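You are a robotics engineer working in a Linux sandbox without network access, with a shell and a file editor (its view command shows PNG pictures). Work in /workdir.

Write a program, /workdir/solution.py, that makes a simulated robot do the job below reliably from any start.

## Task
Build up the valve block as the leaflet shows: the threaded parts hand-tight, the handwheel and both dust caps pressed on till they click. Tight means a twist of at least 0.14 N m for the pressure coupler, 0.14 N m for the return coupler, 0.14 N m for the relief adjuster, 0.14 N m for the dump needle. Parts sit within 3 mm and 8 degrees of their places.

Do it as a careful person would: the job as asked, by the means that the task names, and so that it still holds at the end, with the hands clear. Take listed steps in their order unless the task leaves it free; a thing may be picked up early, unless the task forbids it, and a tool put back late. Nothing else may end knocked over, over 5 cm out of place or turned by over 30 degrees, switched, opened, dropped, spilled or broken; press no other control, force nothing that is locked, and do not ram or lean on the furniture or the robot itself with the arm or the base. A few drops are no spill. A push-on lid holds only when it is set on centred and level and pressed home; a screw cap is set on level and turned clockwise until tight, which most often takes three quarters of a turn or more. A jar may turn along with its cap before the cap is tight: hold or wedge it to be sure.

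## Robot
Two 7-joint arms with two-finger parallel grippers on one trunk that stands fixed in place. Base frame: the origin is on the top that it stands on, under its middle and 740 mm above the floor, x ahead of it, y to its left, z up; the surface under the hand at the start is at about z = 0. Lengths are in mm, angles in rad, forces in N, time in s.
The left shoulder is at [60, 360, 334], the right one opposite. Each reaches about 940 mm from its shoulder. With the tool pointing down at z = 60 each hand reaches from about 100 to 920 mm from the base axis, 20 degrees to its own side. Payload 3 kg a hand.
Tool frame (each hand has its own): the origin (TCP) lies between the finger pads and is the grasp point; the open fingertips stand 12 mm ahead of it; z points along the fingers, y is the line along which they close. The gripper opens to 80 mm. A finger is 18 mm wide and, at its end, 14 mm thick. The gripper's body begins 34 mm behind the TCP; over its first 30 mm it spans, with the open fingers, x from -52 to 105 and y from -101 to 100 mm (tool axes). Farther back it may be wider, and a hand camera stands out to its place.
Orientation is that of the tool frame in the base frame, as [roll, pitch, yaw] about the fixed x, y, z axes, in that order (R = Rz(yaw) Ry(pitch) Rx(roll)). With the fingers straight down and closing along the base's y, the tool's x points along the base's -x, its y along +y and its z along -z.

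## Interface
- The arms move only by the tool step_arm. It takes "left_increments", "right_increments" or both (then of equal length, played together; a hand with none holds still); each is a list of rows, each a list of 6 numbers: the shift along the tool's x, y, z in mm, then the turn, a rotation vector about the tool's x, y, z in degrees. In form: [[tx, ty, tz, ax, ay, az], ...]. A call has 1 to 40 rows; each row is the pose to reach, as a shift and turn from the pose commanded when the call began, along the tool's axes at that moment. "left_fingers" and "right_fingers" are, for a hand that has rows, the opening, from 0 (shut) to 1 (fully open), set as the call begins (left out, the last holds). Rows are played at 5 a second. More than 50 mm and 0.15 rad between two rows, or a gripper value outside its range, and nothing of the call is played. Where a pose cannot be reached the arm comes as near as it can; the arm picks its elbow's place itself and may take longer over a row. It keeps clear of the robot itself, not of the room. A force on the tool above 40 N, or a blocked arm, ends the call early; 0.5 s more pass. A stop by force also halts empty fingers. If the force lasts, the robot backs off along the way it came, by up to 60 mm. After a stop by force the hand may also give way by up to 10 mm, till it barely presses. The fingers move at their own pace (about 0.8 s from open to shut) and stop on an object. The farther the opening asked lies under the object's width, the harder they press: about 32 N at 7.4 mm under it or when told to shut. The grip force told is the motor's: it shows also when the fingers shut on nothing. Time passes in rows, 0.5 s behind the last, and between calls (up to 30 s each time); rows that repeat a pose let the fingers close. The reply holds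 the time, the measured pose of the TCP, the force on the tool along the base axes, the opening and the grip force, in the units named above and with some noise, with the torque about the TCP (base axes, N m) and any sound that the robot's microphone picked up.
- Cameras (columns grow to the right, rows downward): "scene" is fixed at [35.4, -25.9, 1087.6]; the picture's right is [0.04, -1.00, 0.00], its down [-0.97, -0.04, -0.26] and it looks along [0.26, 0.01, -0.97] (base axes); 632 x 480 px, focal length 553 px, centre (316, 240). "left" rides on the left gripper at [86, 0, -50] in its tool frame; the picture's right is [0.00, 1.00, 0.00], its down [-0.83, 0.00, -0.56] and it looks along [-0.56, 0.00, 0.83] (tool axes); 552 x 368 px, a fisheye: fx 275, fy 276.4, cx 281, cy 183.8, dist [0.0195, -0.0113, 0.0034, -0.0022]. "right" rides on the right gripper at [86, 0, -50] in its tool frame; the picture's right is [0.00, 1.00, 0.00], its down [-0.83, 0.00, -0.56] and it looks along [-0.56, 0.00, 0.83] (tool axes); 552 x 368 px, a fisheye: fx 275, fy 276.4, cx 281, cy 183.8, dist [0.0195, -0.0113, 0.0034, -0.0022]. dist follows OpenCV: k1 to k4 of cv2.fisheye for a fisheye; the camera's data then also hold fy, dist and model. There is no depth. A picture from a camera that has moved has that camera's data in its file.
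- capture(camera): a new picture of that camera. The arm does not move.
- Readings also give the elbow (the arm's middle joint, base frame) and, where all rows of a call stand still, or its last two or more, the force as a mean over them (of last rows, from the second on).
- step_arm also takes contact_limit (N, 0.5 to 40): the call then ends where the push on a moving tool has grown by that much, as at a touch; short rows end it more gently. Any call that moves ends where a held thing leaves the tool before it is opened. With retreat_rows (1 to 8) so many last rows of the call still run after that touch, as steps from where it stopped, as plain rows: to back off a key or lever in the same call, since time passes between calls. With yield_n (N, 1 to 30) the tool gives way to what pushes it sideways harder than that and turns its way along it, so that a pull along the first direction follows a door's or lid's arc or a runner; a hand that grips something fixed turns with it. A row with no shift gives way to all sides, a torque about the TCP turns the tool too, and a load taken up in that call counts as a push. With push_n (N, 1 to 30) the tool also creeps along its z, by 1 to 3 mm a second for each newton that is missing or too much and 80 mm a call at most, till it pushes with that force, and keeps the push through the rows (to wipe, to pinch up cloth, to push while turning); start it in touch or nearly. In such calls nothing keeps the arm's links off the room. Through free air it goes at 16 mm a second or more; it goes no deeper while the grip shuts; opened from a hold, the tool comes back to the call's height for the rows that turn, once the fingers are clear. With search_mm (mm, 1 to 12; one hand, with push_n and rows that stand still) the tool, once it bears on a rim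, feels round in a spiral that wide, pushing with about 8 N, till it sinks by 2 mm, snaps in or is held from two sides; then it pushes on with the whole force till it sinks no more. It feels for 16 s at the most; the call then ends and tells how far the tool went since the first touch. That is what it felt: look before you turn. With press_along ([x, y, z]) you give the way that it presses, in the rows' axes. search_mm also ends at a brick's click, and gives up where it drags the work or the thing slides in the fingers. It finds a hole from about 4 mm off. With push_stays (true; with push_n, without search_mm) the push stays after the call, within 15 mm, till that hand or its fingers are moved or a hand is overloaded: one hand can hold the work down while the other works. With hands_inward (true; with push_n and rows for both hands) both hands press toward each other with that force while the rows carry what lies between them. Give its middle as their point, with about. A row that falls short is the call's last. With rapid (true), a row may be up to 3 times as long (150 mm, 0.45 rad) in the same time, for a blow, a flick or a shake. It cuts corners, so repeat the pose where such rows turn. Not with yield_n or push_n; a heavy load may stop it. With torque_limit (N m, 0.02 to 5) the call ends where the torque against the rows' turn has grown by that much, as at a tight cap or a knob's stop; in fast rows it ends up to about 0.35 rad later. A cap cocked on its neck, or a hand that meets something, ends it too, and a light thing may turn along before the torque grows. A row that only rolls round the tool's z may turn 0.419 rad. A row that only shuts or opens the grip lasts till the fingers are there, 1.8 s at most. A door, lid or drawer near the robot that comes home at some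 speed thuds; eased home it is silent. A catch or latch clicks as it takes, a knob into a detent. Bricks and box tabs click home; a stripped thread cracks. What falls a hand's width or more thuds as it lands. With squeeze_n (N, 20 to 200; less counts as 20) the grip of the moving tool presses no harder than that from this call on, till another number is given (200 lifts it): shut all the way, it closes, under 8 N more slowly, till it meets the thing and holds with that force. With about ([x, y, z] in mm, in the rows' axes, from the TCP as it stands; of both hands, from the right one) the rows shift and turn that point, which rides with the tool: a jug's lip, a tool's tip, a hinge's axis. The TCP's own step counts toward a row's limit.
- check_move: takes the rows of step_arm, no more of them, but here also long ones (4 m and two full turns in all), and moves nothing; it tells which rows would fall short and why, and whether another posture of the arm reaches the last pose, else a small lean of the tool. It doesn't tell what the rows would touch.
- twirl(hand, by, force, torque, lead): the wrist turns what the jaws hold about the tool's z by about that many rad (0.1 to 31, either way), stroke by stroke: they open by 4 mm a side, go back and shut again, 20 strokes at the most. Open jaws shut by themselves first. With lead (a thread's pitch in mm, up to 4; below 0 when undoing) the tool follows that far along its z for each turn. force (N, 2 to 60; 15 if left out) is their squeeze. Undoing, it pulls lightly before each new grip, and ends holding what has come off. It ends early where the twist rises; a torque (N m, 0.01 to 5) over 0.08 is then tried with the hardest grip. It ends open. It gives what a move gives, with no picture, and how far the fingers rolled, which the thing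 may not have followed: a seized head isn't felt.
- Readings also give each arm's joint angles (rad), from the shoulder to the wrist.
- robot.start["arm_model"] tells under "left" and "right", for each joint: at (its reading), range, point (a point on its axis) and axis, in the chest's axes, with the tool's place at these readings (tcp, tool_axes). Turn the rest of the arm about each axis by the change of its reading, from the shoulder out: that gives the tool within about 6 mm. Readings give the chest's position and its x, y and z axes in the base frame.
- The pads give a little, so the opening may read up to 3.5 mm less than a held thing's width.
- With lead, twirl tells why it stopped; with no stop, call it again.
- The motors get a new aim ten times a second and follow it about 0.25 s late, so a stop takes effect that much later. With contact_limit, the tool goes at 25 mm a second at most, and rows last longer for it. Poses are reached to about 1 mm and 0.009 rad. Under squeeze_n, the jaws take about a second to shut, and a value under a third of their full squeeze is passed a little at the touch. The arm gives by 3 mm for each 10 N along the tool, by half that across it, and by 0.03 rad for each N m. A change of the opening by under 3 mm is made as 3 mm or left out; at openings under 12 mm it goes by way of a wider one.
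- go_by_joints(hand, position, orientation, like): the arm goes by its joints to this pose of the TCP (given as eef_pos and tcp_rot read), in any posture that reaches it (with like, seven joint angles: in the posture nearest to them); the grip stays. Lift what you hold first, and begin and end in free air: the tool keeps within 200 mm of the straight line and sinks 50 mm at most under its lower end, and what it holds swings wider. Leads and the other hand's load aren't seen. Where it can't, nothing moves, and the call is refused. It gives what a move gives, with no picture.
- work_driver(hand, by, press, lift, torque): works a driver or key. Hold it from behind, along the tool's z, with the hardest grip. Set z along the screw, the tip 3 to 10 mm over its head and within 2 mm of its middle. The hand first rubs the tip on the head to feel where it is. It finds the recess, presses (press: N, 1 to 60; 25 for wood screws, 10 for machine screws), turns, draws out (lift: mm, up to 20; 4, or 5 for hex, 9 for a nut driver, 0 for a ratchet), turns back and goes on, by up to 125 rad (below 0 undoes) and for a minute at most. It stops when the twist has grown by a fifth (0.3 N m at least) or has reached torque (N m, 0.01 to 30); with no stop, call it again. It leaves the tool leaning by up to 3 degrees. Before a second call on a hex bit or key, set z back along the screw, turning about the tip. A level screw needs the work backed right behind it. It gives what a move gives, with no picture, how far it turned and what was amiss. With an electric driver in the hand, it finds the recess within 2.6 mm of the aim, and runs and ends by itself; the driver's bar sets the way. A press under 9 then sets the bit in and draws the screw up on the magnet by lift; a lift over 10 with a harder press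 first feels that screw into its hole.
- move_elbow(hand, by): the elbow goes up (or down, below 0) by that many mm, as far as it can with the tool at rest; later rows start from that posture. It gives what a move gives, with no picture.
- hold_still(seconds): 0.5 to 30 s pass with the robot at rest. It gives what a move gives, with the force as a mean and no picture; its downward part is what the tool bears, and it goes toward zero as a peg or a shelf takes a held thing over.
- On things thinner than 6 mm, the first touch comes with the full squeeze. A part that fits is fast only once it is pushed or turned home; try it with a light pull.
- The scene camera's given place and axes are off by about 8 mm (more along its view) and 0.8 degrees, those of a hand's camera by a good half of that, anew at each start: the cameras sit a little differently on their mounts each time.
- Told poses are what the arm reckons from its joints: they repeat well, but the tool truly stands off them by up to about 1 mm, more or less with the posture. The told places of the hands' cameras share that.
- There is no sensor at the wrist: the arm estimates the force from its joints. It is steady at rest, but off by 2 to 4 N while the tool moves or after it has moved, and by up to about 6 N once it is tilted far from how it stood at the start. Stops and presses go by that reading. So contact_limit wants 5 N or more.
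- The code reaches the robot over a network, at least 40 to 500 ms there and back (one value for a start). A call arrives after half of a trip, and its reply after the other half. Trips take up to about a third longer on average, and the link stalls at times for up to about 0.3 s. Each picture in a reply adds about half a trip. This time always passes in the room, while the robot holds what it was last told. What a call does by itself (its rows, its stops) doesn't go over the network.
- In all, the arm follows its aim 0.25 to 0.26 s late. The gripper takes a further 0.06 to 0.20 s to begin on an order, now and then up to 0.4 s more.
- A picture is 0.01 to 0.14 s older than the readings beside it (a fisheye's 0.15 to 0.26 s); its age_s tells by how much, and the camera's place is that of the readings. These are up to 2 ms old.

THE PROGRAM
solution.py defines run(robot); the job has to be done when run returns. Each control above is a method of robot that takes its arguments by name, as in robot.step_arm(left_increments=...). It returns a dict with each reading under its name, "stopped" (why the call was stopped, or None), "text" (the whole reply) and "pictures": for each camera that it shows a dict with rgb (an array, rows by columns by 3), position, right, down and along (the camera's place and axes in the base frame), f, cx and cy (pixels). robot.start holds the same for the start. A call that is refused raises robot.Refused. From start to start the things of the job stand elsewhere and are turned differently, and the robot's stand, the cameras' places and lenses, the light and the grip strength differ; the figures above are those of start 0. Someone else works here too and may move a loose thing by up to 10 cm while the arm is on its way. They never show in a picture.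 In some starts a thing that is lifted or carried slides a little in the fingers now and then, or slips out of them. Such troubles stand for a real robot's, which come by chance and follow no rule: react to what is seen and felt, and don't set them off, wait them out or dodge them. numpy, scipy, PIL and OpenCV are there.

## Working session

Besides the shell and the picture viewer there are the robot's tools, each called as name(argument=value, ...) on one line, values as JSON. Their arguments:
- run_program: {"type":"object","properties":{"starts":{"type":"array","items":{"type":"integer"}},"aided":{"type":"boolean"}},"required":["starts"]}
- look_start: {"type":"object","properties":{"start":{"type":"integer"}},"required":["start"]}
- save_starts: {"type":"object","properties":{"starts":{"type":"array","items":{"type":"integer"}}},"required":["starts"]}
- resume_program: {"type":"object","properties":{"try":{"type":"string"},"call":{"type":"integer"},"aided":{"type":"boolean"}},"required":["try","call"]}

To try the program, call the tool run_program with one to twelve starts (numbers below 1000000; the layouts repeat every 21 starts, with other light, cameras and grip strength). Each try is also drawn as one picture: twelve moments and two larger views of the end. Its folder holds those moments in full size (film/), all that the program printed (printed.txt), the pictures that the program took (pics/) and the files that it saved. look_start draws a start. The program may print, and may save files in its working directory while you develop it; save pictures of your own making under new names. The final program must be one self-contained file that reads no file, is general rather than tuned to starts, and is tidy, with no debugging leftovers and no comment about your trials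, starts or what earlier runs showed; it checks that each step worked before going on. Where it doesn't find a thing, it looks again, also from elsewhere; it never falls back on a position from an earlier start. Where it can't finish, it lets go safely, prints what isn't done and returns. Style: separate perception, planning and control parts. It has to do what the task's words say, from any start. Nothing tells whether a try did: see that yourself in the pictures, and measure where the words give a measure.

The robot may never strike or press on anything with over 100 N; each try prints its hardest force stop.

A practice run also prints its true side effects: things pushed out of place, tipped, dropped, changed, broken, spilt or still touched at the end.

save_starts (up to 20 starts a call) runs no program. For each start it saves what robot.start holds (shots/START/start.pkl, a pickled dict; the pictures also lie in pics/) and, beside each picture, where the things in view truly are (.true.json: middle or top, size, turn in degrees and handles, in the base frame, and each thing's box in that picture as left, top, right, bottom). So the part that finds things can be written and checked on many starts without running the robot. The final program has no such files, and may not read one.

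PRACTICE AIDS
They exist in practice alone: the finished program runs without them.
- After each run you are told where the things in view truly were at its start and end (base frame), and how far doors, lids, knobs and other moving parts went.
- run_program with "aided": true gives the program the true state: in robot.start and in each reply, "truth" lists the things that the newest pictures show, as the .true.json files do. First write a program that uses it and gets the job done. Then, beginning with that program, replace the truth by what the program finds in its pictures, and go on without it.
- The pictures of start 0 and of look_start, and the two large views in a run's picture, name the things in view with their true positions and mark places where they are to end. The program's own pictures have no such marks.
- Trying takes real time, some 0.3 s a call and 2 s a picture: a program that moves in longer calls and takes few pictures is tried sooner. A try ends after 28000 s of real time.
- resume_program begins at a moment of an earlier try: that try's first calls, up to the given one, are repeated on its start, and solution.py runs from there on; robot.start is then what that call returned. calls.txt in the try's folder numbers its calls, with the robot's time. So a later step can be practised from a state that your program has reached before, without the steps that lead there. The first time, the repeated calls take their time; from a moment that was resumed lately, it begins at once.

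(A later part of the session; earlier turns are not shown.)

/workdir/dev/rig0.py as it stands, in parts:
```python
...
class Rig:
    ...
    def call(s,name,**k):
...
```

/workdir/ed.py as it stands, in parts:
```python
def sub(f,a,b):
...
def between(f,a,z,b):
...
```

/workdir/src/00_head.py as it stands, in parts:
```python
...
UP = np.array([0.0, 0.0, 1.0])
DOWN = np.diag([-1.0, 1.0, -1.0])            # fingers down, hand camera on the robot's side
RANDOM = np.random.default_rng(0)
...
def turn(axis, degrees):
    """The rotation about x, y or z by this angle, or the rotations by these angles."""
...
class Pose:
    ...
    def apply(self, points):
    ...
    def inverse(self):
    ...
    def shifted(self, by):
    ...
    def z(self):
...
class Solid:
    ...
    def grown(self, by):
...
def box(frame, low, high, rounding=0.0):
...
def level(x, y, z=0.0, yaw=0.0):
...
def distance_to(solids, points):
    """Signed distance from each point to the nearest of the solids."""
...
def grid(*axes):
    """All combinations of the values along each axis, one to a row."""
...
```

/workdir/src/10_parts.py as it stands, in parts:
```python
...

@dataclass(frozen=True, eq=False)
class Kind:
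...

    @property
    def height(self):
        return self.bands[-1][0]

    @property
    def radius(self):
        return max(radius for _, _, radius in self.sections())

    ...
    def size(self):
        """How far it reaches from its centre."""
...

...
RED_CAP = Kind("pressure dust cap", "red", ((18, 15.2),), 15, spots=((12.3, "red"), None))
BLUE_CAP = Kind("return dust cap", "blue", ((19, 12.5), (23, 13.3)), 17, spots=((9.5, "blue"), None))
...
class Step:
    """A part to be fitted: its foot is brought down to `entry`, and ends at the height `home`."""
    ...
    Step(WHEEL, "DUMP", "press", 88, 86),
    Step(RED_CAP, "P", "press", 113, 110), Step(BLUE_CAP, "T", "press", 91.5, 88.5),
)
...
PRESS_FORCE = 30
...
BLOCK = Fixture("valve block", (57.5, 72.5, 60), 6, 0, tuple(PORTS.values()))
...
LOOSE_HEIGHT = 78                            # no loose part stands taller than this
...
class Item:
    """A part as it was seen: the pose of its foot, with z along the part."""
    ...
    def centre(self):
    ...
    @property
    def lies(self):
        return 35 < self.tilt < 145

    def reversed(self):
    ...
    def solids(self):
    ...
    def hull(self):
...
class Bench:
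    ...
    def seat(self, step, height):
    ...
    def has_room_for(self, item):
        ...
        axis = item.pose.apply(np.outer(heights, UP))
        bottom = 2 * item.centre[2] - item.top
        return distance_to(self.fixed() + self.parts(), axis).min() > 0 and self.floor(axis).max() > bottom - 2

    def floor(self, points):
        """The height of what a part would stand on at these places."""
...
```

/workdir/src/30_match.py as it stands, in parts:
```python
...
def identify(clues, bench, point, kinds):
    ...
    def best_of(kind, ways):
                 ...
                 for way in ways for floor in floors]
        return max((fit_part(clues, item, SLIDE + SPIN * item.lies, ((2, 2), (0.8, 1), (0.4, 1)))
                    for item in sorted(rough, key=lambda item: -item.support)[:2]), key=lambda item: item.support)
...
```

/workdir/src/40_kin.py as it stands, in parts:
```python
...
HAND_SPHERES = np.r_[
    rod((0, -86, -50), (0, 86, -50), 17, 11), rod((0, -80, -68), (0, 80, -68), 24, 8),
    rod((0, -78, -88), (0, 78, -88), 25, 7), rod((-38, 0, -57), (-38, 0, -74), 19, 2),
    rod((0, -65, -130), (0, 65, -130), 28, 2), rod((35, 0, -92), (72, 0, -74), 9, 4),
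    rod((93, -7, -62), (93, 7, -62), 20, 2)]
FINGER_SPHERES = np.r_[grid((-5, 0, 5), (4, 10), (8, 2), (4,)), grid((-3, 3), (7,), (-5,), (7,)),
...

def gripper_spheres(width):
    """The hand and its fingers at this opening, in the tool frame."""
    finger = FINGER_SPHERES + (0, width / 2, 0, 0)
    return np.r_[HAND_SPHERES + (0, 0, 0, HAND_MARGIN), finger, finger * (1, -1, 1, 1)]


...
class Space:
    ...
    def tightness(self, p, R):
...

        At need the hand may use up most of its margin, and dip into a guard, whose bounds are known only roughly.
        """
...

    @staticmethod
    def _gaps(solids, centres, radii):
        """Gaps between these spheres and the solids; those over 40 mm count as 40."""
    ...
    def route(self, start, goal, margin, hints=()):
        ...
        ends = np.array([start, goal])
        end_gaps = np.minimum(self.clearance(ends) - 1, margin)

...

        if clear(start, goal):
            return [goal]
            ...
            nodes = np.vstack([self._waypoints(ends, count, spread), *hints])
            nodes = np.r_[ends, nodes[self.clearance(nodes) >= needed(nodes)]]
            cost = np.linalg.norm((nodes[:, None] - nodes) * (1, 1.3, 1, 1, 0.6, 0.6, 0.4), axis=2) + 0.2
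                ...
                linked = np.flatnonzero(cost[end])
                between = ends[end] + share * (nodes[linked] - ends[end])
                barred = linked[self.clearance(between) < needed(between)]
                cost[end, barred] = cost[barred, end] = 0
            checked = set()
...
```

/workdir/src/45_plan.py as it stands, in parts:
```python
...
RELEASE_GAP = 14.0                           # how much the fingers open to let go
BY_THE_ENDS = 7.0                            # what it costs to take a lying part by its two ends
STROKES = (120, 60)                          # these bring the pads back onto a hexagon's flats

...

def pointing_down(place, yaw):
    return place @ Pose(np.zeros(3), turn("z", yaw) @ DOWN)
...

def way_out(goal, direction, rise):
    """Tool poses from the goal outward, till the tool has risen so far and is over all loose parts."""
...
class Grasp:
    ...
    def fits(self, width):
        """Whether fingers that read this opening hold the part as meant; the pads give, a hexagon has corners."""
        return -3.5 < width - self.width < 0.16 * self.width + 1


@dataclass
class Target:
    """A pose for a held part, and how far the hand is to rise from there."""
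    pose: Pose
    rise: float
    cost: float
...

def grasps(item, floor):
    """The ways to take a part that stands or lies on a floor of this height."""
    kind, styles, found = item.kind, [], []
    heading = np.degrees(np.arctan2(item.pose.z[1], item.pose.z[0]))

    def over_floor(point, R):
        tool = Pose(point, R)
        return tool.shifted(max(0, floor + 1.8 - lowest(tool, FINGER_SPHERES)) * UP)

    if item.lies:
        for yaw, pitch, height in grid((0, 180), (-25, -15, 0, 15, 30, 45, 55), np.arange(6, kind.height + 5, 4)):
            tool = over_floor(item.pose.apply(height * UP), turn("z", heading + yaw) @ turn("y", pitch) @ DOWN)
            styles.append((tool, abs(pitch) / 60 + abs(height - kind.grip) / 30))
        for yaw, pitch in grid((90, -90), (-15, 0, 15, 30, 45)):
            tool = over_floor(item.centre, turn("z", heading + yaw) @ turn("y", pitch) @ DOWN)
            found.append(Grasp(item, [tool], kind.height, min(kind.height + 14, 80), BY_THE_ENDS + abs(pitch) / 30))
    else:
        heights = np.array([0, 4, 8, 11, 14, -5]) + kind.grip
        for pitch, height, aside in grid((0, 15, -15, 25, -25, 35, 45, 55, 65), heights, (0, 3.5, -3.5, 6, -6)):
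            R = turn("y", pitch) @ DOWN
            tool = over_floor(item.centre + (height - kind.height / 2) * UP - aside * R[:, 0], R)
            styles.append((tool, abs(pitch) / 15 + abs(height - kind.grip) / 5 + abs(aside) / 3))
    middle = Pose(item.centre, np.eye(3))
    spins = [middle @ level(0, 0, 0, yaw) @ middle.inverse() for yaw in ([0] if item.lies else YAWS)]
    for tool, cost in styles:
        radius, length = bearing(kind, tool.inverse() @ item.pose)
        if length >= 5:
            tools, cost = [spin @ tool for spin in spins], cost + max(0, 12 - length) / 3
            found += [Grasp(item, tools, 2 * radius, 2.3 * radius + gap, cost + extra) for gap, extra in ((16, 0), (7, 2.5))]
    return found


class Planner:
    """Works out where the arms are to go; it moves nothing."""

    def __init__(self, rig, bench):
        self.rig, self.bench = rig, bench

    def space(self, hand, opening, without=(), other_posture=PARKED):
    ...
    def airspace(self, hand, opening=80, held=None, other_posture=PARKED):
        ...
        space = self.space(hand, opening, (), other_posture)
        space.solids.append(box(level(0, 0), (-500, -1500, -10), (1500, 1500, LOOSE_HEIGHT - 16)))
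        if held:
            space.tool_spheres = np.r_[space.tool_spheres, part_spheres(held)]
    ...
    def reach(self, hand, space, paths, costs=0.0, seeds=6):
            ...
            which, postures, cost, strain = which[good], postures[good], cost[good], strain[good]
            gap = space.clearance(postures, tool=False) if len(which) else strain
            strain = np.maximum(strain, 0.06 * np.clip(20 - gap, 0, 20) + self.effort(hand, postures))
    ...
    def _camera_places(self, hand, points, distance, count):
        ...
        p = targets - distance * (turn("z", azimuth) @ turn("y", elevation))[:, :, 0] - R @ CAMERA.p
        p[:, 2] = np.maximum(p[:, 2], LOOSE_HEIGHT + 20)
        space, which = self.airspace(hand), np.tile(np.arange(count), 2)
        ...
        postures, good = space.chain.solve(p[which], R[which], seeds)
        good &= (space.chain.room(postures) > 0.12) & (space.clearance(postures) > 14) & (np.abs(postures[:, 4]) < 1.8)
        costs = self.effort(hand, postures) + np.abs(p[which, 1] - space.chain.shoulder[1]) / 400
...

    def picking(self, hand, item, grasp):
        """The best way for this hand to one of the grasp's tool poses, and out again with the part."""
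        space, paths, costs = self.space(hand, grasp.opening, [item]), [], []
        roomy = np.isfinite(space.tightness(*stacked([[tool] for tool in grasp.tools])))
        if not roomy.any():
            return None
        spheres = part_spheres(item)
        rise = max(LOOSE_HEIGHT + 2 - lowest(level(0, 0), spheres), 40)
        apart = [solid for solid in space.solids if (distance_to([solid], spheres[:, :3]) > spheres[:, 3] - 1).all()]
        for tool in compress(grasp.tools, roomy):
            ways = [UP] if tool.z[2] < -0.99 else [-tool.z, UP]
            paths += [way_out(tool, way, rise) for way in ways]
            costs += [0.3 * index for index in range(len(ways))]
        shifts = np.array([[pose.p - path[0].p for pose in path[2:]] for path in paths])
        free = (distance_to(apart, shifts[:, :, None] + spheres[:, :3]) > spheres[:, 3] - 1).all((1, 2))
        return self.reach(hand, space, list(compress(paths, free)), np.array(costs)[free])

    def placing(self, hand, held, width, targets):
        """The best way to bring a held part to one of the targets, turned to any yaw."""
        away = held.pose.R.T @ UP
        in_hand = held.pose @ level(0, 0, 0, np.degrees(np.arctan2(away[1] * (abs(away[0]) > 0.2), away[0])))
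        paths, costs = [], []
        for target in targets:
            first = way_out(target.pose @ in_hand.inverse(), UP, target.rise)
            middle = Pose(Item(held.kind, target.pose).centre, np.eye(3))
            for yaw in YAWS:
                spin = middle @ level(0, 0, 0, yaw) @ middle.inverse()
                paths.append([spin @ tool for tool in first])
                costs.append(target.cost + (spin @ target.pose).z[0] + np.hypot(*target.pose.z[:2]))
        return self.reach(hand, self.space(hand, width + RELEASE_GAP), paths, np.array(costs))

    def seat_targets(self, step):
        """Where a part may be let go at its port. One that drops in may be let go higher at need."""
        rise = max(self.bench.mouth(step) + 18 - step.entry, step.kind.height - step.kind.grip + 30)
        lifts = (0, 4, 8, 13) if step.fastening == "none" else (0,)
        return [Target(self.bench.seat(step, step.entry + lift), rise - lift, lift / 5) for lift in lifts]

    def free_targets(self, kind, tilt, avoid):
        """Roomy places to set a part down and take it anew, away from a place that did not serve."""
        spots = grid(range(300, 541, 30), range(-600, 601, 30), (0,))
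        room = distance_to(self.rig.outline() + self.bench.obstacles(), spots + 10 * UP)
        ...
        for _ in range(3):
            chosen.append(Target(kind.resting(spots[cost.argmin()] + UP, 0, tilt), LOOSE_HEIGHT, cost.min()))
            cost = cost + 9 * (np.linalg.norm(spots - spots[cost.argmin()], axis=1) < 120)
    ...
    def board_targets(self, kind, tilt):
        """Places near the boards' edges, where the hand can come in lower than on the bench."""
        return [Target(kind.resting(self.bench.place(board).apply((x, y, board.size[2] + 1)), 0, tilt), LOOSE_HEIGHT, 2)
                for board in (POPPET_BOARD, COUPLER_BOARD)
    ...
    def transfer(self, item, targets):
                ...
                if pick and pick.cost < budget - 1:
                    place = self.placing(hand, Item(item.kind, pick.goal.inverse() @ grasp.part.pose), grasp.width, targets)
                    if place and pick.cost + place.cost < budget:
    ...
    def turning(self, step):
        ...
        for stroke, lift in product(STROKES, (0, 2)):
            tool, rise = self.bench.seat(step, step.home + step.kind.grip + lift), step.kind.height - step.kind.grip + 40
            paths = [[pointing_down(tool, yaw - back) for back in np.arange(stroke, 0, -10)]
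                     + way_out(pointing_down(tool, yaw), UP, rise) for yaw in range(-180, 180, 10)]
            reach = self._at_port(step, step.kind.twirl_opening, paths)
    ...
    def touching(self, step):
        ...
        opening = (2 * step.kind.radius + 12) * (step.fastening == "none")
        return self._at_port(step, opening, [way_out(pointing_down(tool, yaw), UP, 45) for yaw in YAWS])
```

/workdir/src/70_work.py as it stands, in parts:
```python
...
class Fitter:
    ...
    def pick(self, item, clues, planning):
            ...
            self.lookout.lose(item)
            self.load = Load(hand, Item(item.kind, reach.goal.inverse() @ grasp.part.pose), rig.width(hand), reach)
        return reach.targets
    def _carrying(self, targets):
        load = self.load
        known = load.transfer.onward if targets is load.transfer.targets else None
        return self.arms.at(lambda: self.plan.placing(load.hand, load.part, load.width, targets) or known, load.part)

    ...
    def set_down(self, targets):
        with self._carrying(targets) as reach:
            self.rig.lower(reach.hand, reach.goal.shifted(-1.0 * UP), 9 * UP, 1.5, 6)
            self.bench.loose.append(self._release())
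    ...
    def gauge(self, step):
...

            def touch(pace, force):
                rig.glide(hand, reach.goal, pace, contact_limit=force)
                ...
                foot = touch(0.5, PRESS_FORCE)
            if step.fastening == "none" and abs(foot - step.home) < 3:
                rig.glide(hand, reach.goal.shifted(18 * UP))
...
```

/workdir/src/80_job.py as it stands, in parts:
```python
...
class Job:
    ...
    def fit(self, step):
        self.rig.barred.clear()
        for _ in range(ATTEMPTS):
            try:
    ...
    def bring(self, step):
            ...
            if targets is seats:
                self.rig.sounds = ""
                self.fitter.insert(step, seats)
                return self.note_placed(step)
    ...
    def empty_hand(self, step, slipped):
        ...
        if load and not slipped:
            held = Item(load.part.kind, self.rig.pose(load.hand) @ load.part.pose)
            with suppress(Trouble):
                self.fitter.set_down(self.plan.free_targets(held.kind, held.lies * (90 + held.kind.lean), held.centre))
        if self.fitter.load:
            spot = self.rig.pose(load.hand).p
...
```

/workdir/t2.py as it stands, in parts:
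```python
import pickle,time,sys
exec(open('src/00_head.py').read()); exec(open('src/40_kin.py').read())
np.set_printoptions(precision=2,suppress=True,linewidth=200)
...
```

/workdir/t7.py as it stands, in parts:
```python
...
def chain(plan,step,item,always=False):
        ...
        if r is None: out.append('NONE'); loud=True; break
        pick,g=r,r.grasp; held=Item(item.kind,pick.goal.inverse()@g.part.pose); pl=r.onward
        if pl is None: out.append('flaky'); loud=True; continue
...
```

View /workdir/v/a.png

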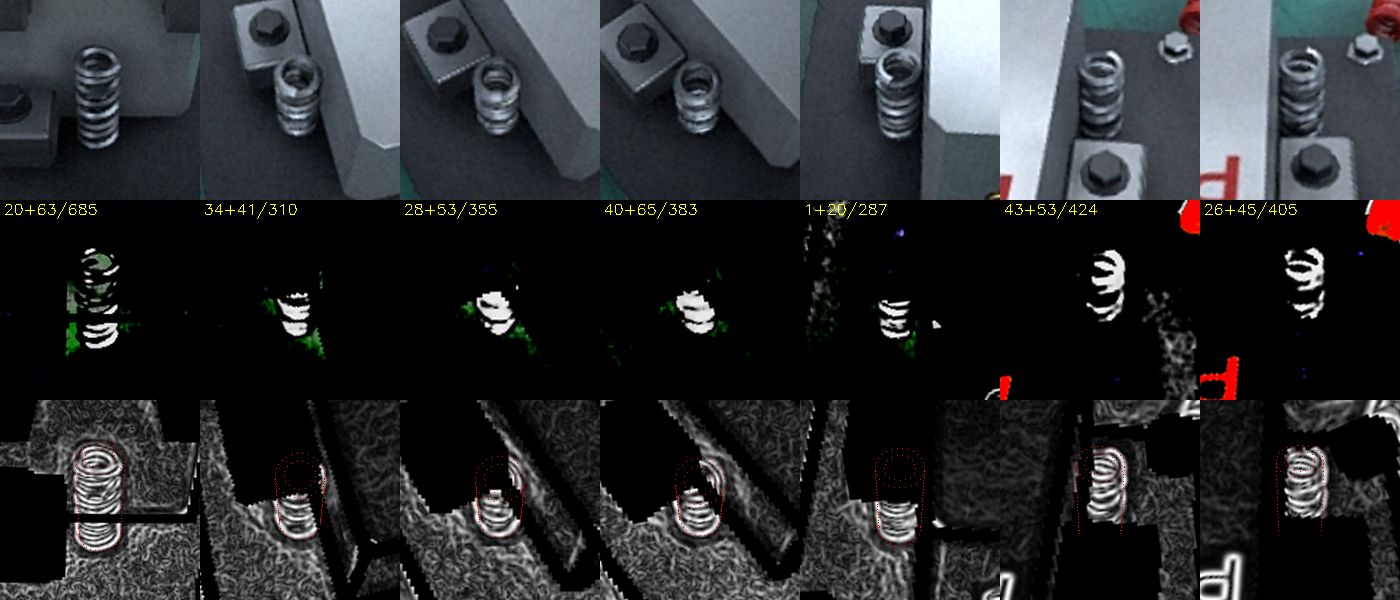

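```bash
cd /workdir && cp -r src src_020 && python - <<'E'
from ed import sub, between
# --- Space: gaps by sort, guard cost
between('40_kin.py','''        At need the hand may use up most of its margin''','''    @staticmethod
    def _gaps''','''        At need the hand may use up most of its margin. The guards' bounds are known only to a few mm.
        """
        centres = p[:, :, None] + self.tool_spheres[:, :3] @ R.swapaxes(2, 3)
        radii, body = self.tool_spheres[:, 3], len(HAND_SPHERES)
        gaps = self._gaps(self.solids, centres, radii).min(1)
        used = -gaps[:, :body].min(1)
        guarded = self._gaps(self.guards, centres[:, :, :body], radii[:body]).min((1, 2))
        cost = 0.15 * (np.clip(1 - gaps / 9, 0, 1) ** 2).sum(1) + (used > 0) * (2 + 2 * used) + np.clip(8 - guarded, 0, 8)
        return np.where((used < HAND_MARGIN - 0.5) & (gaps[:, body:].min(1) > 0) & (guarded > 0), cost, np.inf)

    def gaps(self, postures):
        """For each posture the smallest gaps of each sort: the tool's to the solids and the guards, then the arm's."""
        centres, radii, links = self.chain.spheres(postures, self.tool_spheres)
        tool, outer, wrist, inner = links == 7, links >= 2, links >= 4, links <= 1
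        forearm = np.flatnonzero(links == 4)[:5]
        other, other_radii = self.other_arm
        fold = postures[:, 3] - 0.3 * np.sin(postures[:, 4])
        return np.column_stack([
            self._gaps(self.solids, centres[:, tool], radii[tool]).min(1),
            self._gaps(self.guards, centres[:, tool], radii[tool]).min(1),
            self._gaps(self.solids + self.guards, centres[:, outer & ~tool], radii[outer & ~tool]).min(1),
            400 * (FOLD_LIMIT - fold),
            self._between(centres[:, wrist], radii[wrist], centres[:, inner], radii[inner] + 12),
            self._between(centres[:, tool], radii[tool], centres[:, forearm], radii[forearm] - 20),
            self._between(centres[:, outer], radii[outer], other[None], other_radii + OWN_BODY_MARGIN)])

''')
between('40_kin.py','''        end_gaps = np.minimum(self.clearance(ends) - 1, margin)''','''        if clear(start, goal):''','''        end_gaps = np.minimum(self.gaps(ends) - 1, margin)

        def free(postures):
            """The margin may shrink near an end to what that end itself has."""
            away = np.abs(postures[:, None] - ends).max(-1, keepdims=True)
            return (self.gaps(postures) >= np.minimum((end_gaps + 40 * away).min(1), margin)).all(1)

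        def clear(a, b):
            return free(np.linspace(a, b, int(np.abs(b - a).max() / 0.035) + 2)).all()

''')
sub('40_kin.py','nodes[self.clearance(nodes) >= needed(nodes)]','nodes[free(nodes)]')
sub('40_kin.py','''                between = ends[end] + share * (nodes[linked] - ends[end])
                barred = linked[self.clearance(between) < needed(between)]
''','''                barred = linked[~free(ends[end] + share * (nodes[linked] - ends[end]))]
''')
sub('40_kin.py','''def gripper_spheres(width):
    """The hand and its fingers at this opening, in the tool frame."""
    finger = FINGER_SPHERES + (0, width / 2, 0, 0)
    return np.r_[HAND_SPHERES + (0, 0, 0, HAND_MARGIN), finger, finger * (1, -1, 1, 1)]
''','''def gripper_spheres(*openings):
    """The hand and its fingers at these openings, in the tool frame."""
    finger = np.vstack([FINGER_SPHERES + (0, opening / 2, 0, 0) for opening in openings])
    return np.r_[HAND_SPHERES + (0, 0, 0, HAND_MARGIN), finger, finger * (1, -1, 1, 1)]
''')
P='45_plan.py'
sub(P,'gap = space.clearance(postures, tool=False) if len(which) else strain','gap = space.gaps(postures)[:, 2:].min(1) if len(which) else strain')
sub(P,'(space.clearance(postures) > 14)','(space.gaps(postures).min(1) > 14)')
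sub(P,'''BY_THE_ENDS = 7.0                            # what it costs to take a lying part by its two ends
''','''BY_THE_ENDS = 7.0                            # what it costs to take a lying part by its two ends,
BY_RAKING = 7.0                              # and to let one finger draw a part to the middle of the wide open hand
CRUISING = LOOSE_HEIGHT + 2                  # long moves keep over this height
''')
between(P,'def way_out(','@dataclass','''def way_out(goal, direction, over, rise=40):
    """Tool poses from the goal outward, till the tool has risen so far and all of the hand is over this height."""
    rise = max(rise, over - lowest(goal, np.r_[gripper_spheres(40), [WRIST_SPHERE]]))
    return [goal.shifted(direction * share * rise / direction[2]) for share in (0, 0.12, 0.3, 0.5, 0.75, 1)]


''')
sub(P,'''        return -3.5 < width - self.width < 0.16 * self.width + 1
''','''        return -3.5 < width - self.width < 0.16 * self.width + 1

    def held(self, tool):
        """The part in the frame of one of the tool poses, once the closing fingers have centred it."""
        part = Item(self.part.kind, tool.inverse() @ self.part.pose)
        return Item(part.kind, part.pose.shifted((0, -part.centre[1], 0)))
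''')
sub(P,'''    """A pose for a held part, and how far the hand is to rise from there."""
    pose: Pose
    rise: float''','''    """A pose for a held part, and the height over which it is to be brought there."""
    pose: Pose
    over: float''')
between(P,'def grasps(','class Planner','''def grasps(item, floor):
    """Ways to take a part that rests on a floor of this height; their angles differ a little from call to call."""
    kind, styles, found = item.kind, [], []
    heading, swerve = np.degrees(np.arctan2(item.pose.z[1], item.pose.z[0])), RANDOM.uniform(-5, 5)

    def over_floor(point, yaw, pitch, aside=0):
        R = turn("z", yaw) @ turn("y", pitch + swerve * (pitch != 0)) @ DOWN
        tool = Pose(point - aside * R[:, 0], R)
        return tool.shifted(max(0, floor + 1.8 - lowest(tool, FINGER_SPHERES)) * UP)

    def spun(tool, step):
        """A standing part can be taken from all sides."""
        return [about(item.centre, yaw) @ tool for yaw in np.arange(swerve, 360 + swerve, step)] if item.stands else [tool]

    if item.stands:
        heights = np.array([0, 4, 8, 11, 14, -5]) + kind.grip
        for pitch, height, aside in grid((0, 15, -15, 25, -25, 35, 45, 55, 65), heights, (0, 3.5, -3.5, 6, -6)):
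            tool = over_floor(item.centre + (height - kind.height / 2) * UP, 0, pitch, aside)
            styles.append((tool, abs(pitch) / 15 + abs(height - kind.grip) / 5 + abs(aside) / 3))
    else:
        for yaw, pitch, height in grid((0, 180), (-25, -15, 0, 15, 30, 45, 55), np.arange(6, kind.height + 5, 4)):
            styles.append((over_floor(item.pose.apply(height * UP), heading + yaw, pitch), abs(pitch) / 60 + abs(height - kind.grip) / 30))
    if abs(item.tilt - 90) < 12:
        for yaw, pitch in grid((90, -90), (-15, 0, 15, 30, 45)):
            tool = over_floor(item.centre, heading + yaw, pitch)
            found.append(Grasp(item, [tool], kind.height, min(kind.height + 14, 80), BY_THE_ENDS + abs(pitch) / 30))
    for tool, cost in styles:
        radius, length = bearing(kind, tool.inverse() @ item.pose)
        if length >= 5:
            tools, cost = spun(tool, 15), cost + max(0, 12 - length) / 3
            found += [Grasp(item, tools, 2 * radius, 2.3 * radius + gap, cost + extra) for gap, extra in ((16, 0), (7, 2.5))]
            if kind.height < 2 * kind.radius or not item.stands:
                tools = [each for side in (-1, 1) for each in spun(tool @ level(0, side * (37.5 - kind.radius)), 6)]
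                found.append(Grasp(item, tools, 2 * radius, 80, cost + BY_RAKING))
    return found


''')
sub(P,'''def pointing_down(''','''def about(point, yaw):
    """A turn about the upright through a point."""
    return level(*point, yaw) @ level(*-point)


def pointing_down(''')
sub(P,'''        space.solids.append(box(level(0, 0), (-500, -1500, -10), (1500, 1500, LOOSE_HEIGHT - 16)))
''','''        space.solids.append(box(level(0, 0), (-500, -1500, -10), (1500, 1500, CRUISING - 18)))
        space.solids += [item.hull().grown(8) for item in self.bench.loose + self.bench.fitted if item.top > CRUISING - 26]
''')
sub(P,'p[:, 2] = np.maximum(p[:, 2], LOOSE_HEIGHT + 20)','p[:, 2] = np.maximum(p[:, 2], CRUISING + 18)')
between(P,'    def picking(','    def free_targets(','''    def picking(self, hand, item, grasp):
        """The best way for this hand to one of the grasp's tool poses, and out again with the part."""
        space, paths, costs = self.space(hand, grasp.opening, [item]), [], []
        space.tool_spheres = gripper_spheres(*np.arange(grasp.opening, grasp.width, -25))
        roomy = np.isfinite(space.tightness(*stacked([[tool] for tool in grasp.tools])))
        if not roomy.any():
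            return None
        spheres = part_spheres(item)
        rise = max(CRUISING - lowest(level(0, 0), spheres), 40)
        apart = [solid for solid in space.solids if (distance_to([solid], spheres[:, :3]) > spheres[:, 3] - 1).all()]
        for tool in compress(grasp.tools, roomy):
            held = part_spheres(grasp.held(tool))
            for index, way in enumerate([UP] if tool.z[2] < -0.99 else [-tool.z, UP]):
                path = way_out(tool, way, CRUISING, rise)
                if (distance_to(apart, np.array([pose.apply(held[:, :3]) for pose in path])) > held[:, 3] - 1).all():
                    paths.append(path)
                    costs.append(0.3 * index)
        return self.reach(hand, space, paths, np.array(costs))

    def placing(self, hand, held, width, targets):
        """The best way to bring a held part to one of the targets, turned to any yaw."""
        away = held.pose.R.T @ UP
        in_hand = held.pose @ level(0, 0, 0, np.degrees(np.arctan2(away[1] * (abs(away[0]) > 0.2), away[0])))
        paths, costs = [], []
        for target in targets:
            part = Item(held.kind, target.pose)
            first = way_out(target.pose @ in_hand.inverse(), UP, max(target.over, part.top + 18), target.over - part.bottom)
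            for spin in (about(part.centre, yaw) for yaw in YAWS):
                paths.append([spin @ tool for tool in first])
                costs.append(target.cost + (spin @ target.pose).z[0] + np.hypot(*target.pose.z[:2]))
        return self.reach(hand, self.space(hand, width + RELEASE_GAP), paths, np.array(costs))

    def headroom(self):
        """The height from which the hand comes down to the ports."""
        return max([BLOCK.size[2]] + [item.top for item in self.bench.fitted]) + 25

    def seat_targets(self, step):
        """Where a part may be let go at its port. One that drops in may be let go higher at need."""
        lifts = (0, 4, 8, 13) if step.fastening == "none" else (0,)
        return [Target(self.bench.seat(step, step.entry + lift), self.headroom(), lift / 5) for lift in lifts]

''')
sub(P,'0, tilt), LOOSE_HEIGHT, cost.min()))','0, tilt), CRUISING, cost.min()))')
sub(P,'0, tilt), LOOSE_HEIGHT, 2)','0, tilt), CRUISING, 2)')
sub(P,'place = self.placing(hand, Item(item.kind, pick.goal.inverse() @ grasp.part.pose), grasp.width, targets)','place = self.placing(hand, grasp.held(pick.goal), grasp.width, targets)')
sub(P,'''            tool, rise = self.bench.seat(step, step.home + step.kind.grip + lift), step.kind.height - step.kind.grip + 40
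''','''            tool = self.bench.seat(step, step.home + step.kind.grip + lift)
''')
sub(P,'way_out(pointing_down(tool, yaw), UP, rise) for yaw in range','way_out(pointing_down(tool, yaw), UP, self.headroom()) for yaw in range')
sub(P,'way_out(pointing_down(tool, yaw), UP, 45) for yaw in YAWS','way_out(pointing_down(tool, yaw), UP, self.headroom()) for yaw in YAWS')
sub('10_parts.py','''    @property
    def tilt(self):''','''    @property
    def bottom(self):
        return 2 * self.centre[2] - self.top

    @property
    def tilt(self):''')
sub('10_parts.py','''    def lies(self):
        return 35 < self.tilt < 145
''','''    def stands(self):
        """On its foot or on its head."""
        return abs(self.tilt - 90) > 82
''')
sub('10_parts.py','''        bottom = 2 * item.centre[2] - item.top
''','')
sub('10_parts.py','self.floor(axis).max() > bottom - 2','self.floor(axis).max() > item.bottom - 2')
W='70_work.py'
sub(W,'Load(hand, Item(item.kind, reach.goal.inverse() @ grasp.part.pose), rig.width(hand), reach)','Load(hand, grasp.held(reach.goal), rig.width(hand), reach)')
sub(W,'''        load = self.load
        known = load.transfer.onward if targets is load.transfer.targets else None
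''','''        """The way to one of the targets; at need the one that was planned with the pick, or else the way back."""
        load = self.load
        known = load.transfer.onward if targets is load.transfer.targets else load.transfer
''')
sub(W,'self.rig.lower(reach.hand, reach.goal.shifted(-1.0 * UP), 9 * UP, 1.5, 6)','self.rig.lower(reach.hand, reach.goal.shifted(-1.0 * UP), 20 * UP, 1.5, 6)')
between(W,'            def touch(pace, force):','            if step.fastening == "none" and','''            def touch(foot, pace, force):
                """Heads for the top of the part as if its foot were this high; returns how high that turns out to be."""
                depth = reach.goal.p[2] - FINGERTIP - kind.height - foot
                rig.glide(hand, reach.goal.shifted(-depth * UP), pace, contact_limit=force)
                return rig.pose(hand).p[2] - FINGERTIP - kind.height

            rig.glide(hand, reach.hover, opening=0)
            foot = touch(step.entry + 2, 3, 8)
            if foot < step.entry + 3.5:
                foot = touch(step.home - 8, 0.6, 8)
            if step.fastening == "press" and step.home - 2 < foot < step.entry + 3.5:
                foot = touch(step.home - 15, 0.5, PRESS_FORCE)
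''')
J='80_job.py'
sub(J,'''            held = Item(load.part.kind, self.rig.pose(load.hand) @ load.part.pose)
            with suppress(Trouble):
                self.fitter.set_down(self.plan.free_targets(held.kind, held.lies * (90 + held.kind.lean), held.centre))
''','''            part = load.transfer.grasp.part
            with suppress(Trouble):
                self.fitter.set_down(self.plan.free_targets(part.kind, round(part.tilt) if part.stands else 90 + part.kind.lean, part.centre))
''')
sub(J,'''                self.rig.sounds = ""
''','')
sub(J,'''        self.rig.barred.clear()
''','''        self.rig.barred, self.rig.sounds = [], ""
''')
sub('10_parts.py','Step(RED_CAP, "P", "press", 113, 110), Step(BLUE_CAP, "T", "press", 91.5, 88.5),','Step(RED_CAP, "P", "press", 112, 108.5), Step(BLUE_CAP, "T", "press", 91.5, 88.5),')
E
sed -i 's/SPIN \* item\.lies/SPIN * (not item.stands)/' src/30_match.py; grep -n "\.lies\|clearance" src/*.py dev/w1.py t7.py t20.py
sed -i 's/held=Item(item.kind,pick.goal.inverse()@g.part.pose)/held=g.held(pick.goal)/' t7.py
(OMP_NUM_THREADS=1 timeout 500 python t7.py 16 9 13 & OMP_NUM_THREADS=1 timeout 500 python t7.py 19 14 17; wait) 2>&1 | cut -c1-240
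```

```text
19 check spring at P [263. 222.  16.] 0 [right 0>0 c0.0 4.1 2.9 tcp[-0.  0. 26.] len16 to[ 318. -144.   52.]] 3.3s
16 dump needle at DUMP [ 174. -271.   28.] 0 [left 18>18 c2.0 6.1 1.2 tcp[-0. -0. 35.] len9 to[ 262. -116.   47.]] 1.3s
19 check spring at T [183. 133.  16.] 0 [right 0>0 c0.0 4.7 3.5 tcp[-0.  0. 26.] len16 to[ 318. -216.   52.]] 5.6s
19 return coupler at T [ 398. -592.   28.] 0 [right 0>0 c1.0 4.4 2.7 tcp[ 0.  0. 39.] len9 to[ 318. -216.   56.]] 0.5s
16 dump handwheel at DUMP [292. 403.   9.] 0 [left 19>19 c1.0 4.7 1.1 tcp[-0. -0. 15.] len14 to[ 262. -116.   88.]] 3.3s
16 pressure dust cap at P [ 184. -352.    9.] 0 [left 15>15 c10.0 22.6 1.0 tcp[ 5.  3. 15.] len13 to[318. -44. 112.]] 8.0s
16 return dust cap at T [ 200. -435.   12.] 0 [right 35>35 c2.3 5.4 0.8 tcp[-0.  0. 17.] len20 to[ 318. -116.   92.]] 3.1s
9 pressure coupler at P [ 126. -234.   33.] 0 [left 21>21 c1.7 5.9 1.2 tcp[ 0.  0. 46.] len17 to[ 268. -194.   56.]] 2.9s
9 return coupler at T [ 105. -606.   28.] 0 [right 29>29 c2.0 5.1 1.9 tcp[ 0. -0. 39.] len11 to[ 268. -266.   56.]] 1.4s
19 relief adjuster at RELIEF [ 294. -314.   16.] flipped [left 0>0 c0.4 5.9 2.4 tcp[ 0.  0. 22.] len18 to[499. 150.  17.]] [right 14>76 c0.2 3.3 1.2 tcp[-0. -0. 34.] len13 to[ 262. -144.   56.]] 18.6s
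19 relief adjuster at RELIEF [ 294. -314.   16.] 90 [right 14>76 c0.5 5.8 1.2 tcp[-0.  0. 26.] len18 to[ 262. -144.   56.]] 4.2s
19 dump needle at DUMP [ 124. -157.   28.] 0 [left 0>0 c1.0 4.2 1.6 tcp[ 0.  0. 30.] len13 to[ 262. -216.   47.]] 0.6s
9 relief adjuster at RELIEF [ 274. -669.   19.] 0 [right 29>29 c1.7 4.7 2.3 tcp[-0. -0. 34.] len17 to[ 212. -194.   56.]] 3.6s
19 pressure dust cap at P [ 181. -247.    9.] 0 [left 0>0 c4.8 9.6 1.1 tcp[-1. -3. 23.] len6 to[ 318. -144.  112.]] 4.8s
14 check poppet at P [230. 282.  21.] 0 [right 0>0 c0.8 4.6 1.1 tcp[ 0. -0. 40.] len13 to[318. -44.  38.]] 2.1s
9 dump needle at DUMP [  50. -580.   28.] 0 [right 38>38 c6.1 9.4 2.1 tcp[ 0. -0. 49.] len9 to[ 212. -266.   47.]] 39.6s
9 dump handwheel at DUMP [ 133. -168.    9.] 0 [left 17>17 c1.0 7.4 2.1 tcp[ 0. -0. 15.] len13 to[ 212. -266.   88.]] 10.2s
14 relief poppet at RELIEF [177. -46.   7.] flipped [left 16>82 c0.3 7.1 3.8 tcp[-10.  -0.  33.] len17 to[262. -44.  42.]] 7.2s
14 relief poppet at RELIEF [177. -46.   7.] 98 [left 17>17 c0.6 4.9 2.4 tcp[-9. -0. 25.] len14 to[471. 330.  11.]] [right 44>54 c2.1 6.9 1.8 tcp[-10.  -0.  37.] len8 to[262. -44.  38.]] 36.8s
9 pressure dust cap at P [ 206. -618.    9.] 0 [right 28>28 c1.7 4.3 1.3 tcp[ 0. -0. 15.] len15 to[ 268. -194.  112.]] 3.2s
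9 return dust cap at T [ 413. -535.   12.] 0 [right 25>25 c1.7 4.5 2.0 tcp[ 0. -0. 17.] len18 to[ 268. -266.   92.]] 3.5s
14 pressure coupler at P [ 258. -445.   33.] 0 [right 27>27 c1.7 4.6 0.9 tcp[ 0. -0. 46.] len18 to[318. -44.  56.]] 2.7s
13 check poppet at T [ 135. -211.   21.] 0 [left 0>0 c0.0 5.2 2.4 tcp[ 0.  0. 36.] len16 to[ 268. -266.   42.]] 3.7s
14 return coupler at T [ 168. -284.   28.] 0 [left 25>25 c3.5 7.7 1.1 tcp[ 3.  0. 38.] len10 to[ 318. -116.   56.]] 2.3s
14 dump needle at DUMP [ 326. -452.   28.] 0 [right 18>18 c2.0 4.7 1.3 tcp[ 0. -0. 35.] len9 to[ 262. -116.   47.]] 1.1s
14 dump handwheel at DUMP [ 79. 137.   9.] 0 [right 17>17 c1.0 4.5 1.5 tcp[-0.  0. 15.] len13 to[ 262. -116.   88.]] 3.0s
14 return dust cap at T [ 134. -496.   12.] 0 [right 41>41 c3.0 5.7 0.8 tcp[ 0. -0. 17.] len19 to[ 318. -116.   92.]] 4.7s
17 check poppet at P [296. 318.  21.] 0 [right 0>0 c0.8 4.2 1.1 tcp[ 0.  0. 40.] len13 to[318. -44.  38.]] 2.7s
13 relief poppet at RELIEF [116. 156.  21.] 0 [right 26>26 c1.7 6.1 3.2 tcp[ 0. -0. 36.] len18 to[ 212. -194.   38.]] 20.9s
17 check spring at T [176. 256.  16.] 0 [right 14>14 c1.8 5.8 1.2 tcp[-0.  0. 30.] len13 to[ 318. -116.   48.]] 5.2s
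17 relief spring at RELIEF [193. 295.  16.] 0 [right 15>15 c1.8 5.9 1.2 tcp[ 0. -0. 30.] len13 to[262. -44.  48.]] 3.5s
17 return coupler at T [ 413. -377.   28.] 0 [right 0>0 c1.0 4.0 1.7 tcp[ 0.  0. 39.] len9 to[ 318. -116.   56.]] 0.5s
17 dump needle at DUMP [  96. -193.   28.] 0 [left 0>0 c1.3 5.2 1.1 tcp[ 0.  0. 35.] len8 to[ 262. -116.   47.]] 1.1s
17 dump handwheel at DUMP [ 95. -26.   9.] 0 [right 35>35 c2.3 10.4 0.8 tcp[-0.  0. 15.] len15 to[ 262. -116.   88.]] 4.0s
17 return dust cap at T [  94. -476.   12.] 0 [right 49>49 c5.0 10.4 0.8 tcp[ 1. -4. 14.] len20 to[ 318. -116.   92.]] 6.4s
13 check spring at P [ 332. -122.    7.] flipped [right 31>59 c0.5 4.6 2.0 tcp[-8.  0. 26.] len13 to[ 268. -194.   52.]] 14.8s
13 check spring at P [ 332. -122.    7.] 90 [right 30>60 c0.5 4.6 2.4 tcp[ 8. -0. 26.] len13 to[ 268. -194.   52.]] 15.5s
13 relief spring at RELIEF [106.  36.  16.] 0 [right 29>29 c2.5 5.9 2.2 tcp[ 0.  0. 30.] len15 to[ 212. -194.   48.]] 5.4s
13 relief adjuster at RELIEF [ 136. -646.   19.] 0 [right 27>27 c1.7 4.9 2.3 tcp[ 0. -0. 34.] len16 to[ 212. -194.   56.]] 3.0s
13 dump needle at DUMP [ 337. -676.   28.] 0 [right 37>37 c4.8 7.9 2.4 tcp[-0.  0. 39.] len7 to[ 212. -266.   47.]] 27.7s
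13 dump handwheel at DUMP [ 21. -98.   9.] 0 [left 0>0 c0.0 4.8 2.7 tcp[ 0.  0. 15.] len13 to[ 212. -266.   88.]] 2.3s
13 pressure dust cap at P [  16. -504.    9.] 0 [right 47>47 c3.0 5.5 0.6 tcp[ 0.  0. 15.] len15 to[ 268. -194.  112.]] 2.3s
13 return dust cap at T [ 126. -464.   12.] 0 [right 59>59 c6.6 8.7 0.8 tcp[-0.  0. 25.] len8 to[ 268. -266.   92.]] 4.9s
```

```bash
cd /workdir && ls && wc -l src/*.py && cat dev/w1.py
```

```text
__pycache__
cal.pkl
dev
ed.py
g1.py
g2.py
g3.py
g4.py
held.pkl
k1.pkl
k1.py
k10.py
k2.py
k3.py
k4.py
k5.py
k6.py
k7.py
k8.py
k9.py
layouts.pkl
lib.py
m1.py
m2.py
m3.py
m4.py
m5.py
mc1.pkl
mc2.pkl
o0.pkl
o1.pkl
o1.txt
o2.txt
p1.py
p10.py
p11.py
p2.py
p3.py
p4.py
p5.py
p6.py
p7.py
p8.py
p9.py
pics
prof.py
r1.pkl
r1.py
r2.py
runs
sheet.py
shots
show.py
solution.py
solution_018.py
src
src_017
src_020
src_old
start0
t1.py
t10.py
t11.py
t12.py
t13.py
t14.py
t15.py
t16.py
t17.py
t18.py
t19.py
t2.py
t20.py
t3.py
t4.py
t5.py
t6.py
t7.py
t8.py
t9.py
tints.pkl
v
   155 src/00_head.py
   254 src/10_parts.py
   143 src/20_view.py
   118 src/25_scene.py
   299 src/30_match.py
   260 src/40_kin.py
   378 src/45_plan.py
   192 src/50_rig.py
   130 src/60_look.py
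   119 src/70_work.py
   134 src/80_job.py
  2182 total


# ---- dev logging wrapper ----
import pickle,time,traceback,resource,builtins
np.set_printoptions(precision=1,suppress=True,linewidth=200)
BYNAME={k.name:k for k in KINDS}
LOGF=open('log.txt','w'); META=[]; G={'calls':0,'tag':'','truth':[]}
def log(*a): builtins.print('%7.1f #%d'%(G['rig'].reply['clock'],G['calls']),*a,file=LOGF,flush=True)
def print(*a): builtins.print('%.0f #%d'%(G['rig'].reply['clock'],G['calls']),*a); log('PRINT',*a)
def near_truth(item):
    T=[t for t in G['truth'] or [] if t['name']==item.kind.name]
    return min(T,key=lambda t:np.linalg.norm(item.centre-t['centre'])) if T else None
def desc(i,R=np.eye(3)):
    if i is None: return 'None'
    t=near_truth(i); s=f"{i.kind.name} c{i.centre} tilt{i.tilt:.1f} m{i.match:.2f} s{i.support:.0f}"
    return s+(f" ERR{(i.centre-t['centre'])@R} ttilt{t.get('tilt')}" if t else '')
def wrap(cls,name,after=None,before=None):
    f=getattr(cls,name)
    def g(self,*a,**k):
        old=G['tag']; G['tag']=old+'/'+name; b=before(self,*a,**k) if before else None
        try: r=f(self,*a,**k)
        finally: G['tag']=old
        if after: after(self,r,b,*a,**k)
        return r
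    setattr(cls,name,g)
_order=Rig.order
def order(self,control,**k):
    G['rig']=self; G['calls']+=1; h=k.get('hand') or ('left' if 'left_increments' in k else 'right')
    try: s=_order(self,control,**k)
    except Trouble as e:
        G['calls']-=isinstance(e,Blocked); log('  !!',control,h,e,self.pose(h).p,self.posture(h).round(2).tolist(),np.round(k.get('like',0),2).tolist()); raise
    r=self.reply
    if control!='hold_still' and (control!='go_by_joints' or s or r.get('heard')):
        T=self.pose(h); log('   ',control,h,T.p,'yaw%.0f'%np.degrees(np.arctan2(T.R[1,0],T.R[0,0])),'w',self.width(h),'F',r[h+'_contact_force'],'M',r[h+'_moment'],{x:r[x] for x in r if x in('heard','fingers rolled','strokes')} or '',s.replace('the force on the tool changed by as much as was asked; the commanded pose now lies on the row\'s line, as far along as the tool got','contact')[:120],'OUT OF REACH' if 'out of reach' in r['text'] else '')
    return s
Rig.order=order
def view(self,hand):
    self.order("hold_still",seconds=0.5); r=self.robot.capture(camera=hand); G['calls']+=1; G['truth']=r.get('truth')
    v=View(hand,r['pictures'][hand],self.pose(hand),self.mounts[hand],self.width(hand)); B=G['job'].bench; ld=G['job'].fitter.load
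    P=lambda p:p and (p.p,p.R); I=lambda i:(i.kind.name,P(i.pose))
    META.append(dict(call=G['calls'],hand=hand,tag=G['tag'],tool=P(v.tool),mount=P(self.mounts[hand]),width=self.width(hand),truth=G['truth'],block=P(B.block),leaflet=P(B.leaflet),loose=[I(i) for i in B.loose],fitted=[I(i) for i in B.fitted],load=ld and I(ld.part),step=G.get('step')))
    return v
Rig.view=view
wrap(Lookout,'find_fixtures',lambda s,r,b:log('block',s.bench.block.p,'leaflet',s.bench.leaflet.p))
wrap(Lookout,'survey',lambda s,r,b,*a:log('survey missing',[k.name for k in s.bench.missing()],[(i.kind.name,i.centre.round().tolist(),round(i.tilt),round(float(i.match),2)) for i in s.bench.loose]))
wrap(Lookout,'search',lambda s,r,b,k:log('searched',k.name,[desc(i) for i in s.bench.loose if i.kind is k]))
wrap(Lookout,'inspect',lambda s,r,b,i:log('inspect',desc(r[0])))
wrap(Lookout,'examine',lambda s,r,b,i:log('examined',desc(i)))
wrap(Lookout,'confirm',lambda s,r,b,h,i,c:log('confirm',desc(r,s.rig.pose(h).R)))
def _check(s,hand,path):
    try: _chk(s,hand,path)
    except Blocked: log('CHECK SHORT',hand,path[-1].p,path[-1].z,G['text'][-260:]); raise
_chk=Rig.check; Rig.check=_check
_ask=Rig.ask
def ask(s,c,**k):
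    if s.reply['clock']>LIMIT: raise TimeoutError('dev limit')
    r=_ask(s,c,**k); G['text']=r['text']; G['calls']+=c=='check_move'; return r
Rig.ask=ask; LIMIT=3000
def _tr(s,t,b,item,*a): log('plan',t and (t.hand,'pitch %.0f>%.0f'%(angle_between(t.goal.z,-UP),angle_between(t.onward.goal.z,-UP)),'w%.1f o%.1f cost %.1f %.1f tot %.1f'%(t.grasp.width,t.grasp.opening,t.grasp.cost,t.onward.cost,t.cost),'to',t.onward.goal.p.round().tolist()),'cpu %.0f'%time.process_time())
wrap(Planner,'transfer',_tr); wrap(Fitter,'pick')
for n in ('insert','set_down','screw'): wrap(Fitter,n,None,lambda s,*a,n=n:log(n))
def _gauged(s,r,b,st):
    t=None
    if G['truth'] is not None:
        h=min(HANDS,key=lambda h:np.linalg.norm(s.rig.pose(h).p-s.bench.block.p)); s.rig.view(h); t=near_truth(Item(st.kind,s.bench.seat(st,st.home)))
    log('GAUGE',st,r and round(r,1),'home',st.home,'true',t and (t['foot_top_z'],t['tilt'],np.round(t['centre']-s.bench.seat(st,0).p,1)[:2].tolist()))
wrap(Fitter,'gauge',_gauged,lambda s,st:log('gauge'))
_drift=block_drift
def block_drift(v,B):
    d=_drift(v,B); ld=G['job'].fitter.load; it=Item(ld.part.kind,v.tool@ld.part.pose)
    log('HELD',ld.hand,desc(it,v.tool.R),'pitch %.0f'%angle_between(v.tool.z,-UP),'drift',d@v.tool.R,'yaw %.0f'%np.degrees(np.arctan2(v.tool.R[1,0],v.tool.R[0,0]))); return d
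wrap(Rig,'lower',lambda s,r,b,h,goal,*a:log('LOWERED short %.1f'%r,'miss',(s.pose(h).p-goal.p)@goal.R))
_travel=Rig.travel
def travel(s,h,sp,q):
    try: _travel(s,h,sp,q)
    except Blocked as e: log('BLOCKED',h,e,s.posture(h).round(2).tolist(),q.round(2).tolist()); raise
Rig.travel=travel
def _step(s,st): G['step']=STEPS.index(st); log('=====',st)
wrap(Job,'bring',None,_step); wrap(Job,'fasten',None,_step)
_init=Job.__init__
def init(self,robot): _init(self,robot); G['job']=self; G['rig']=self.rig
Job.__init__=init
_run=run
def run(robot):
    try: _run(robot)
    finally:
        pickle.dump(META,open('meta.pkl','wb')); print('cpu %.0f mem %d'%(time.process_time(),resource.getrusage(0).ru_maxrss/1000))
```

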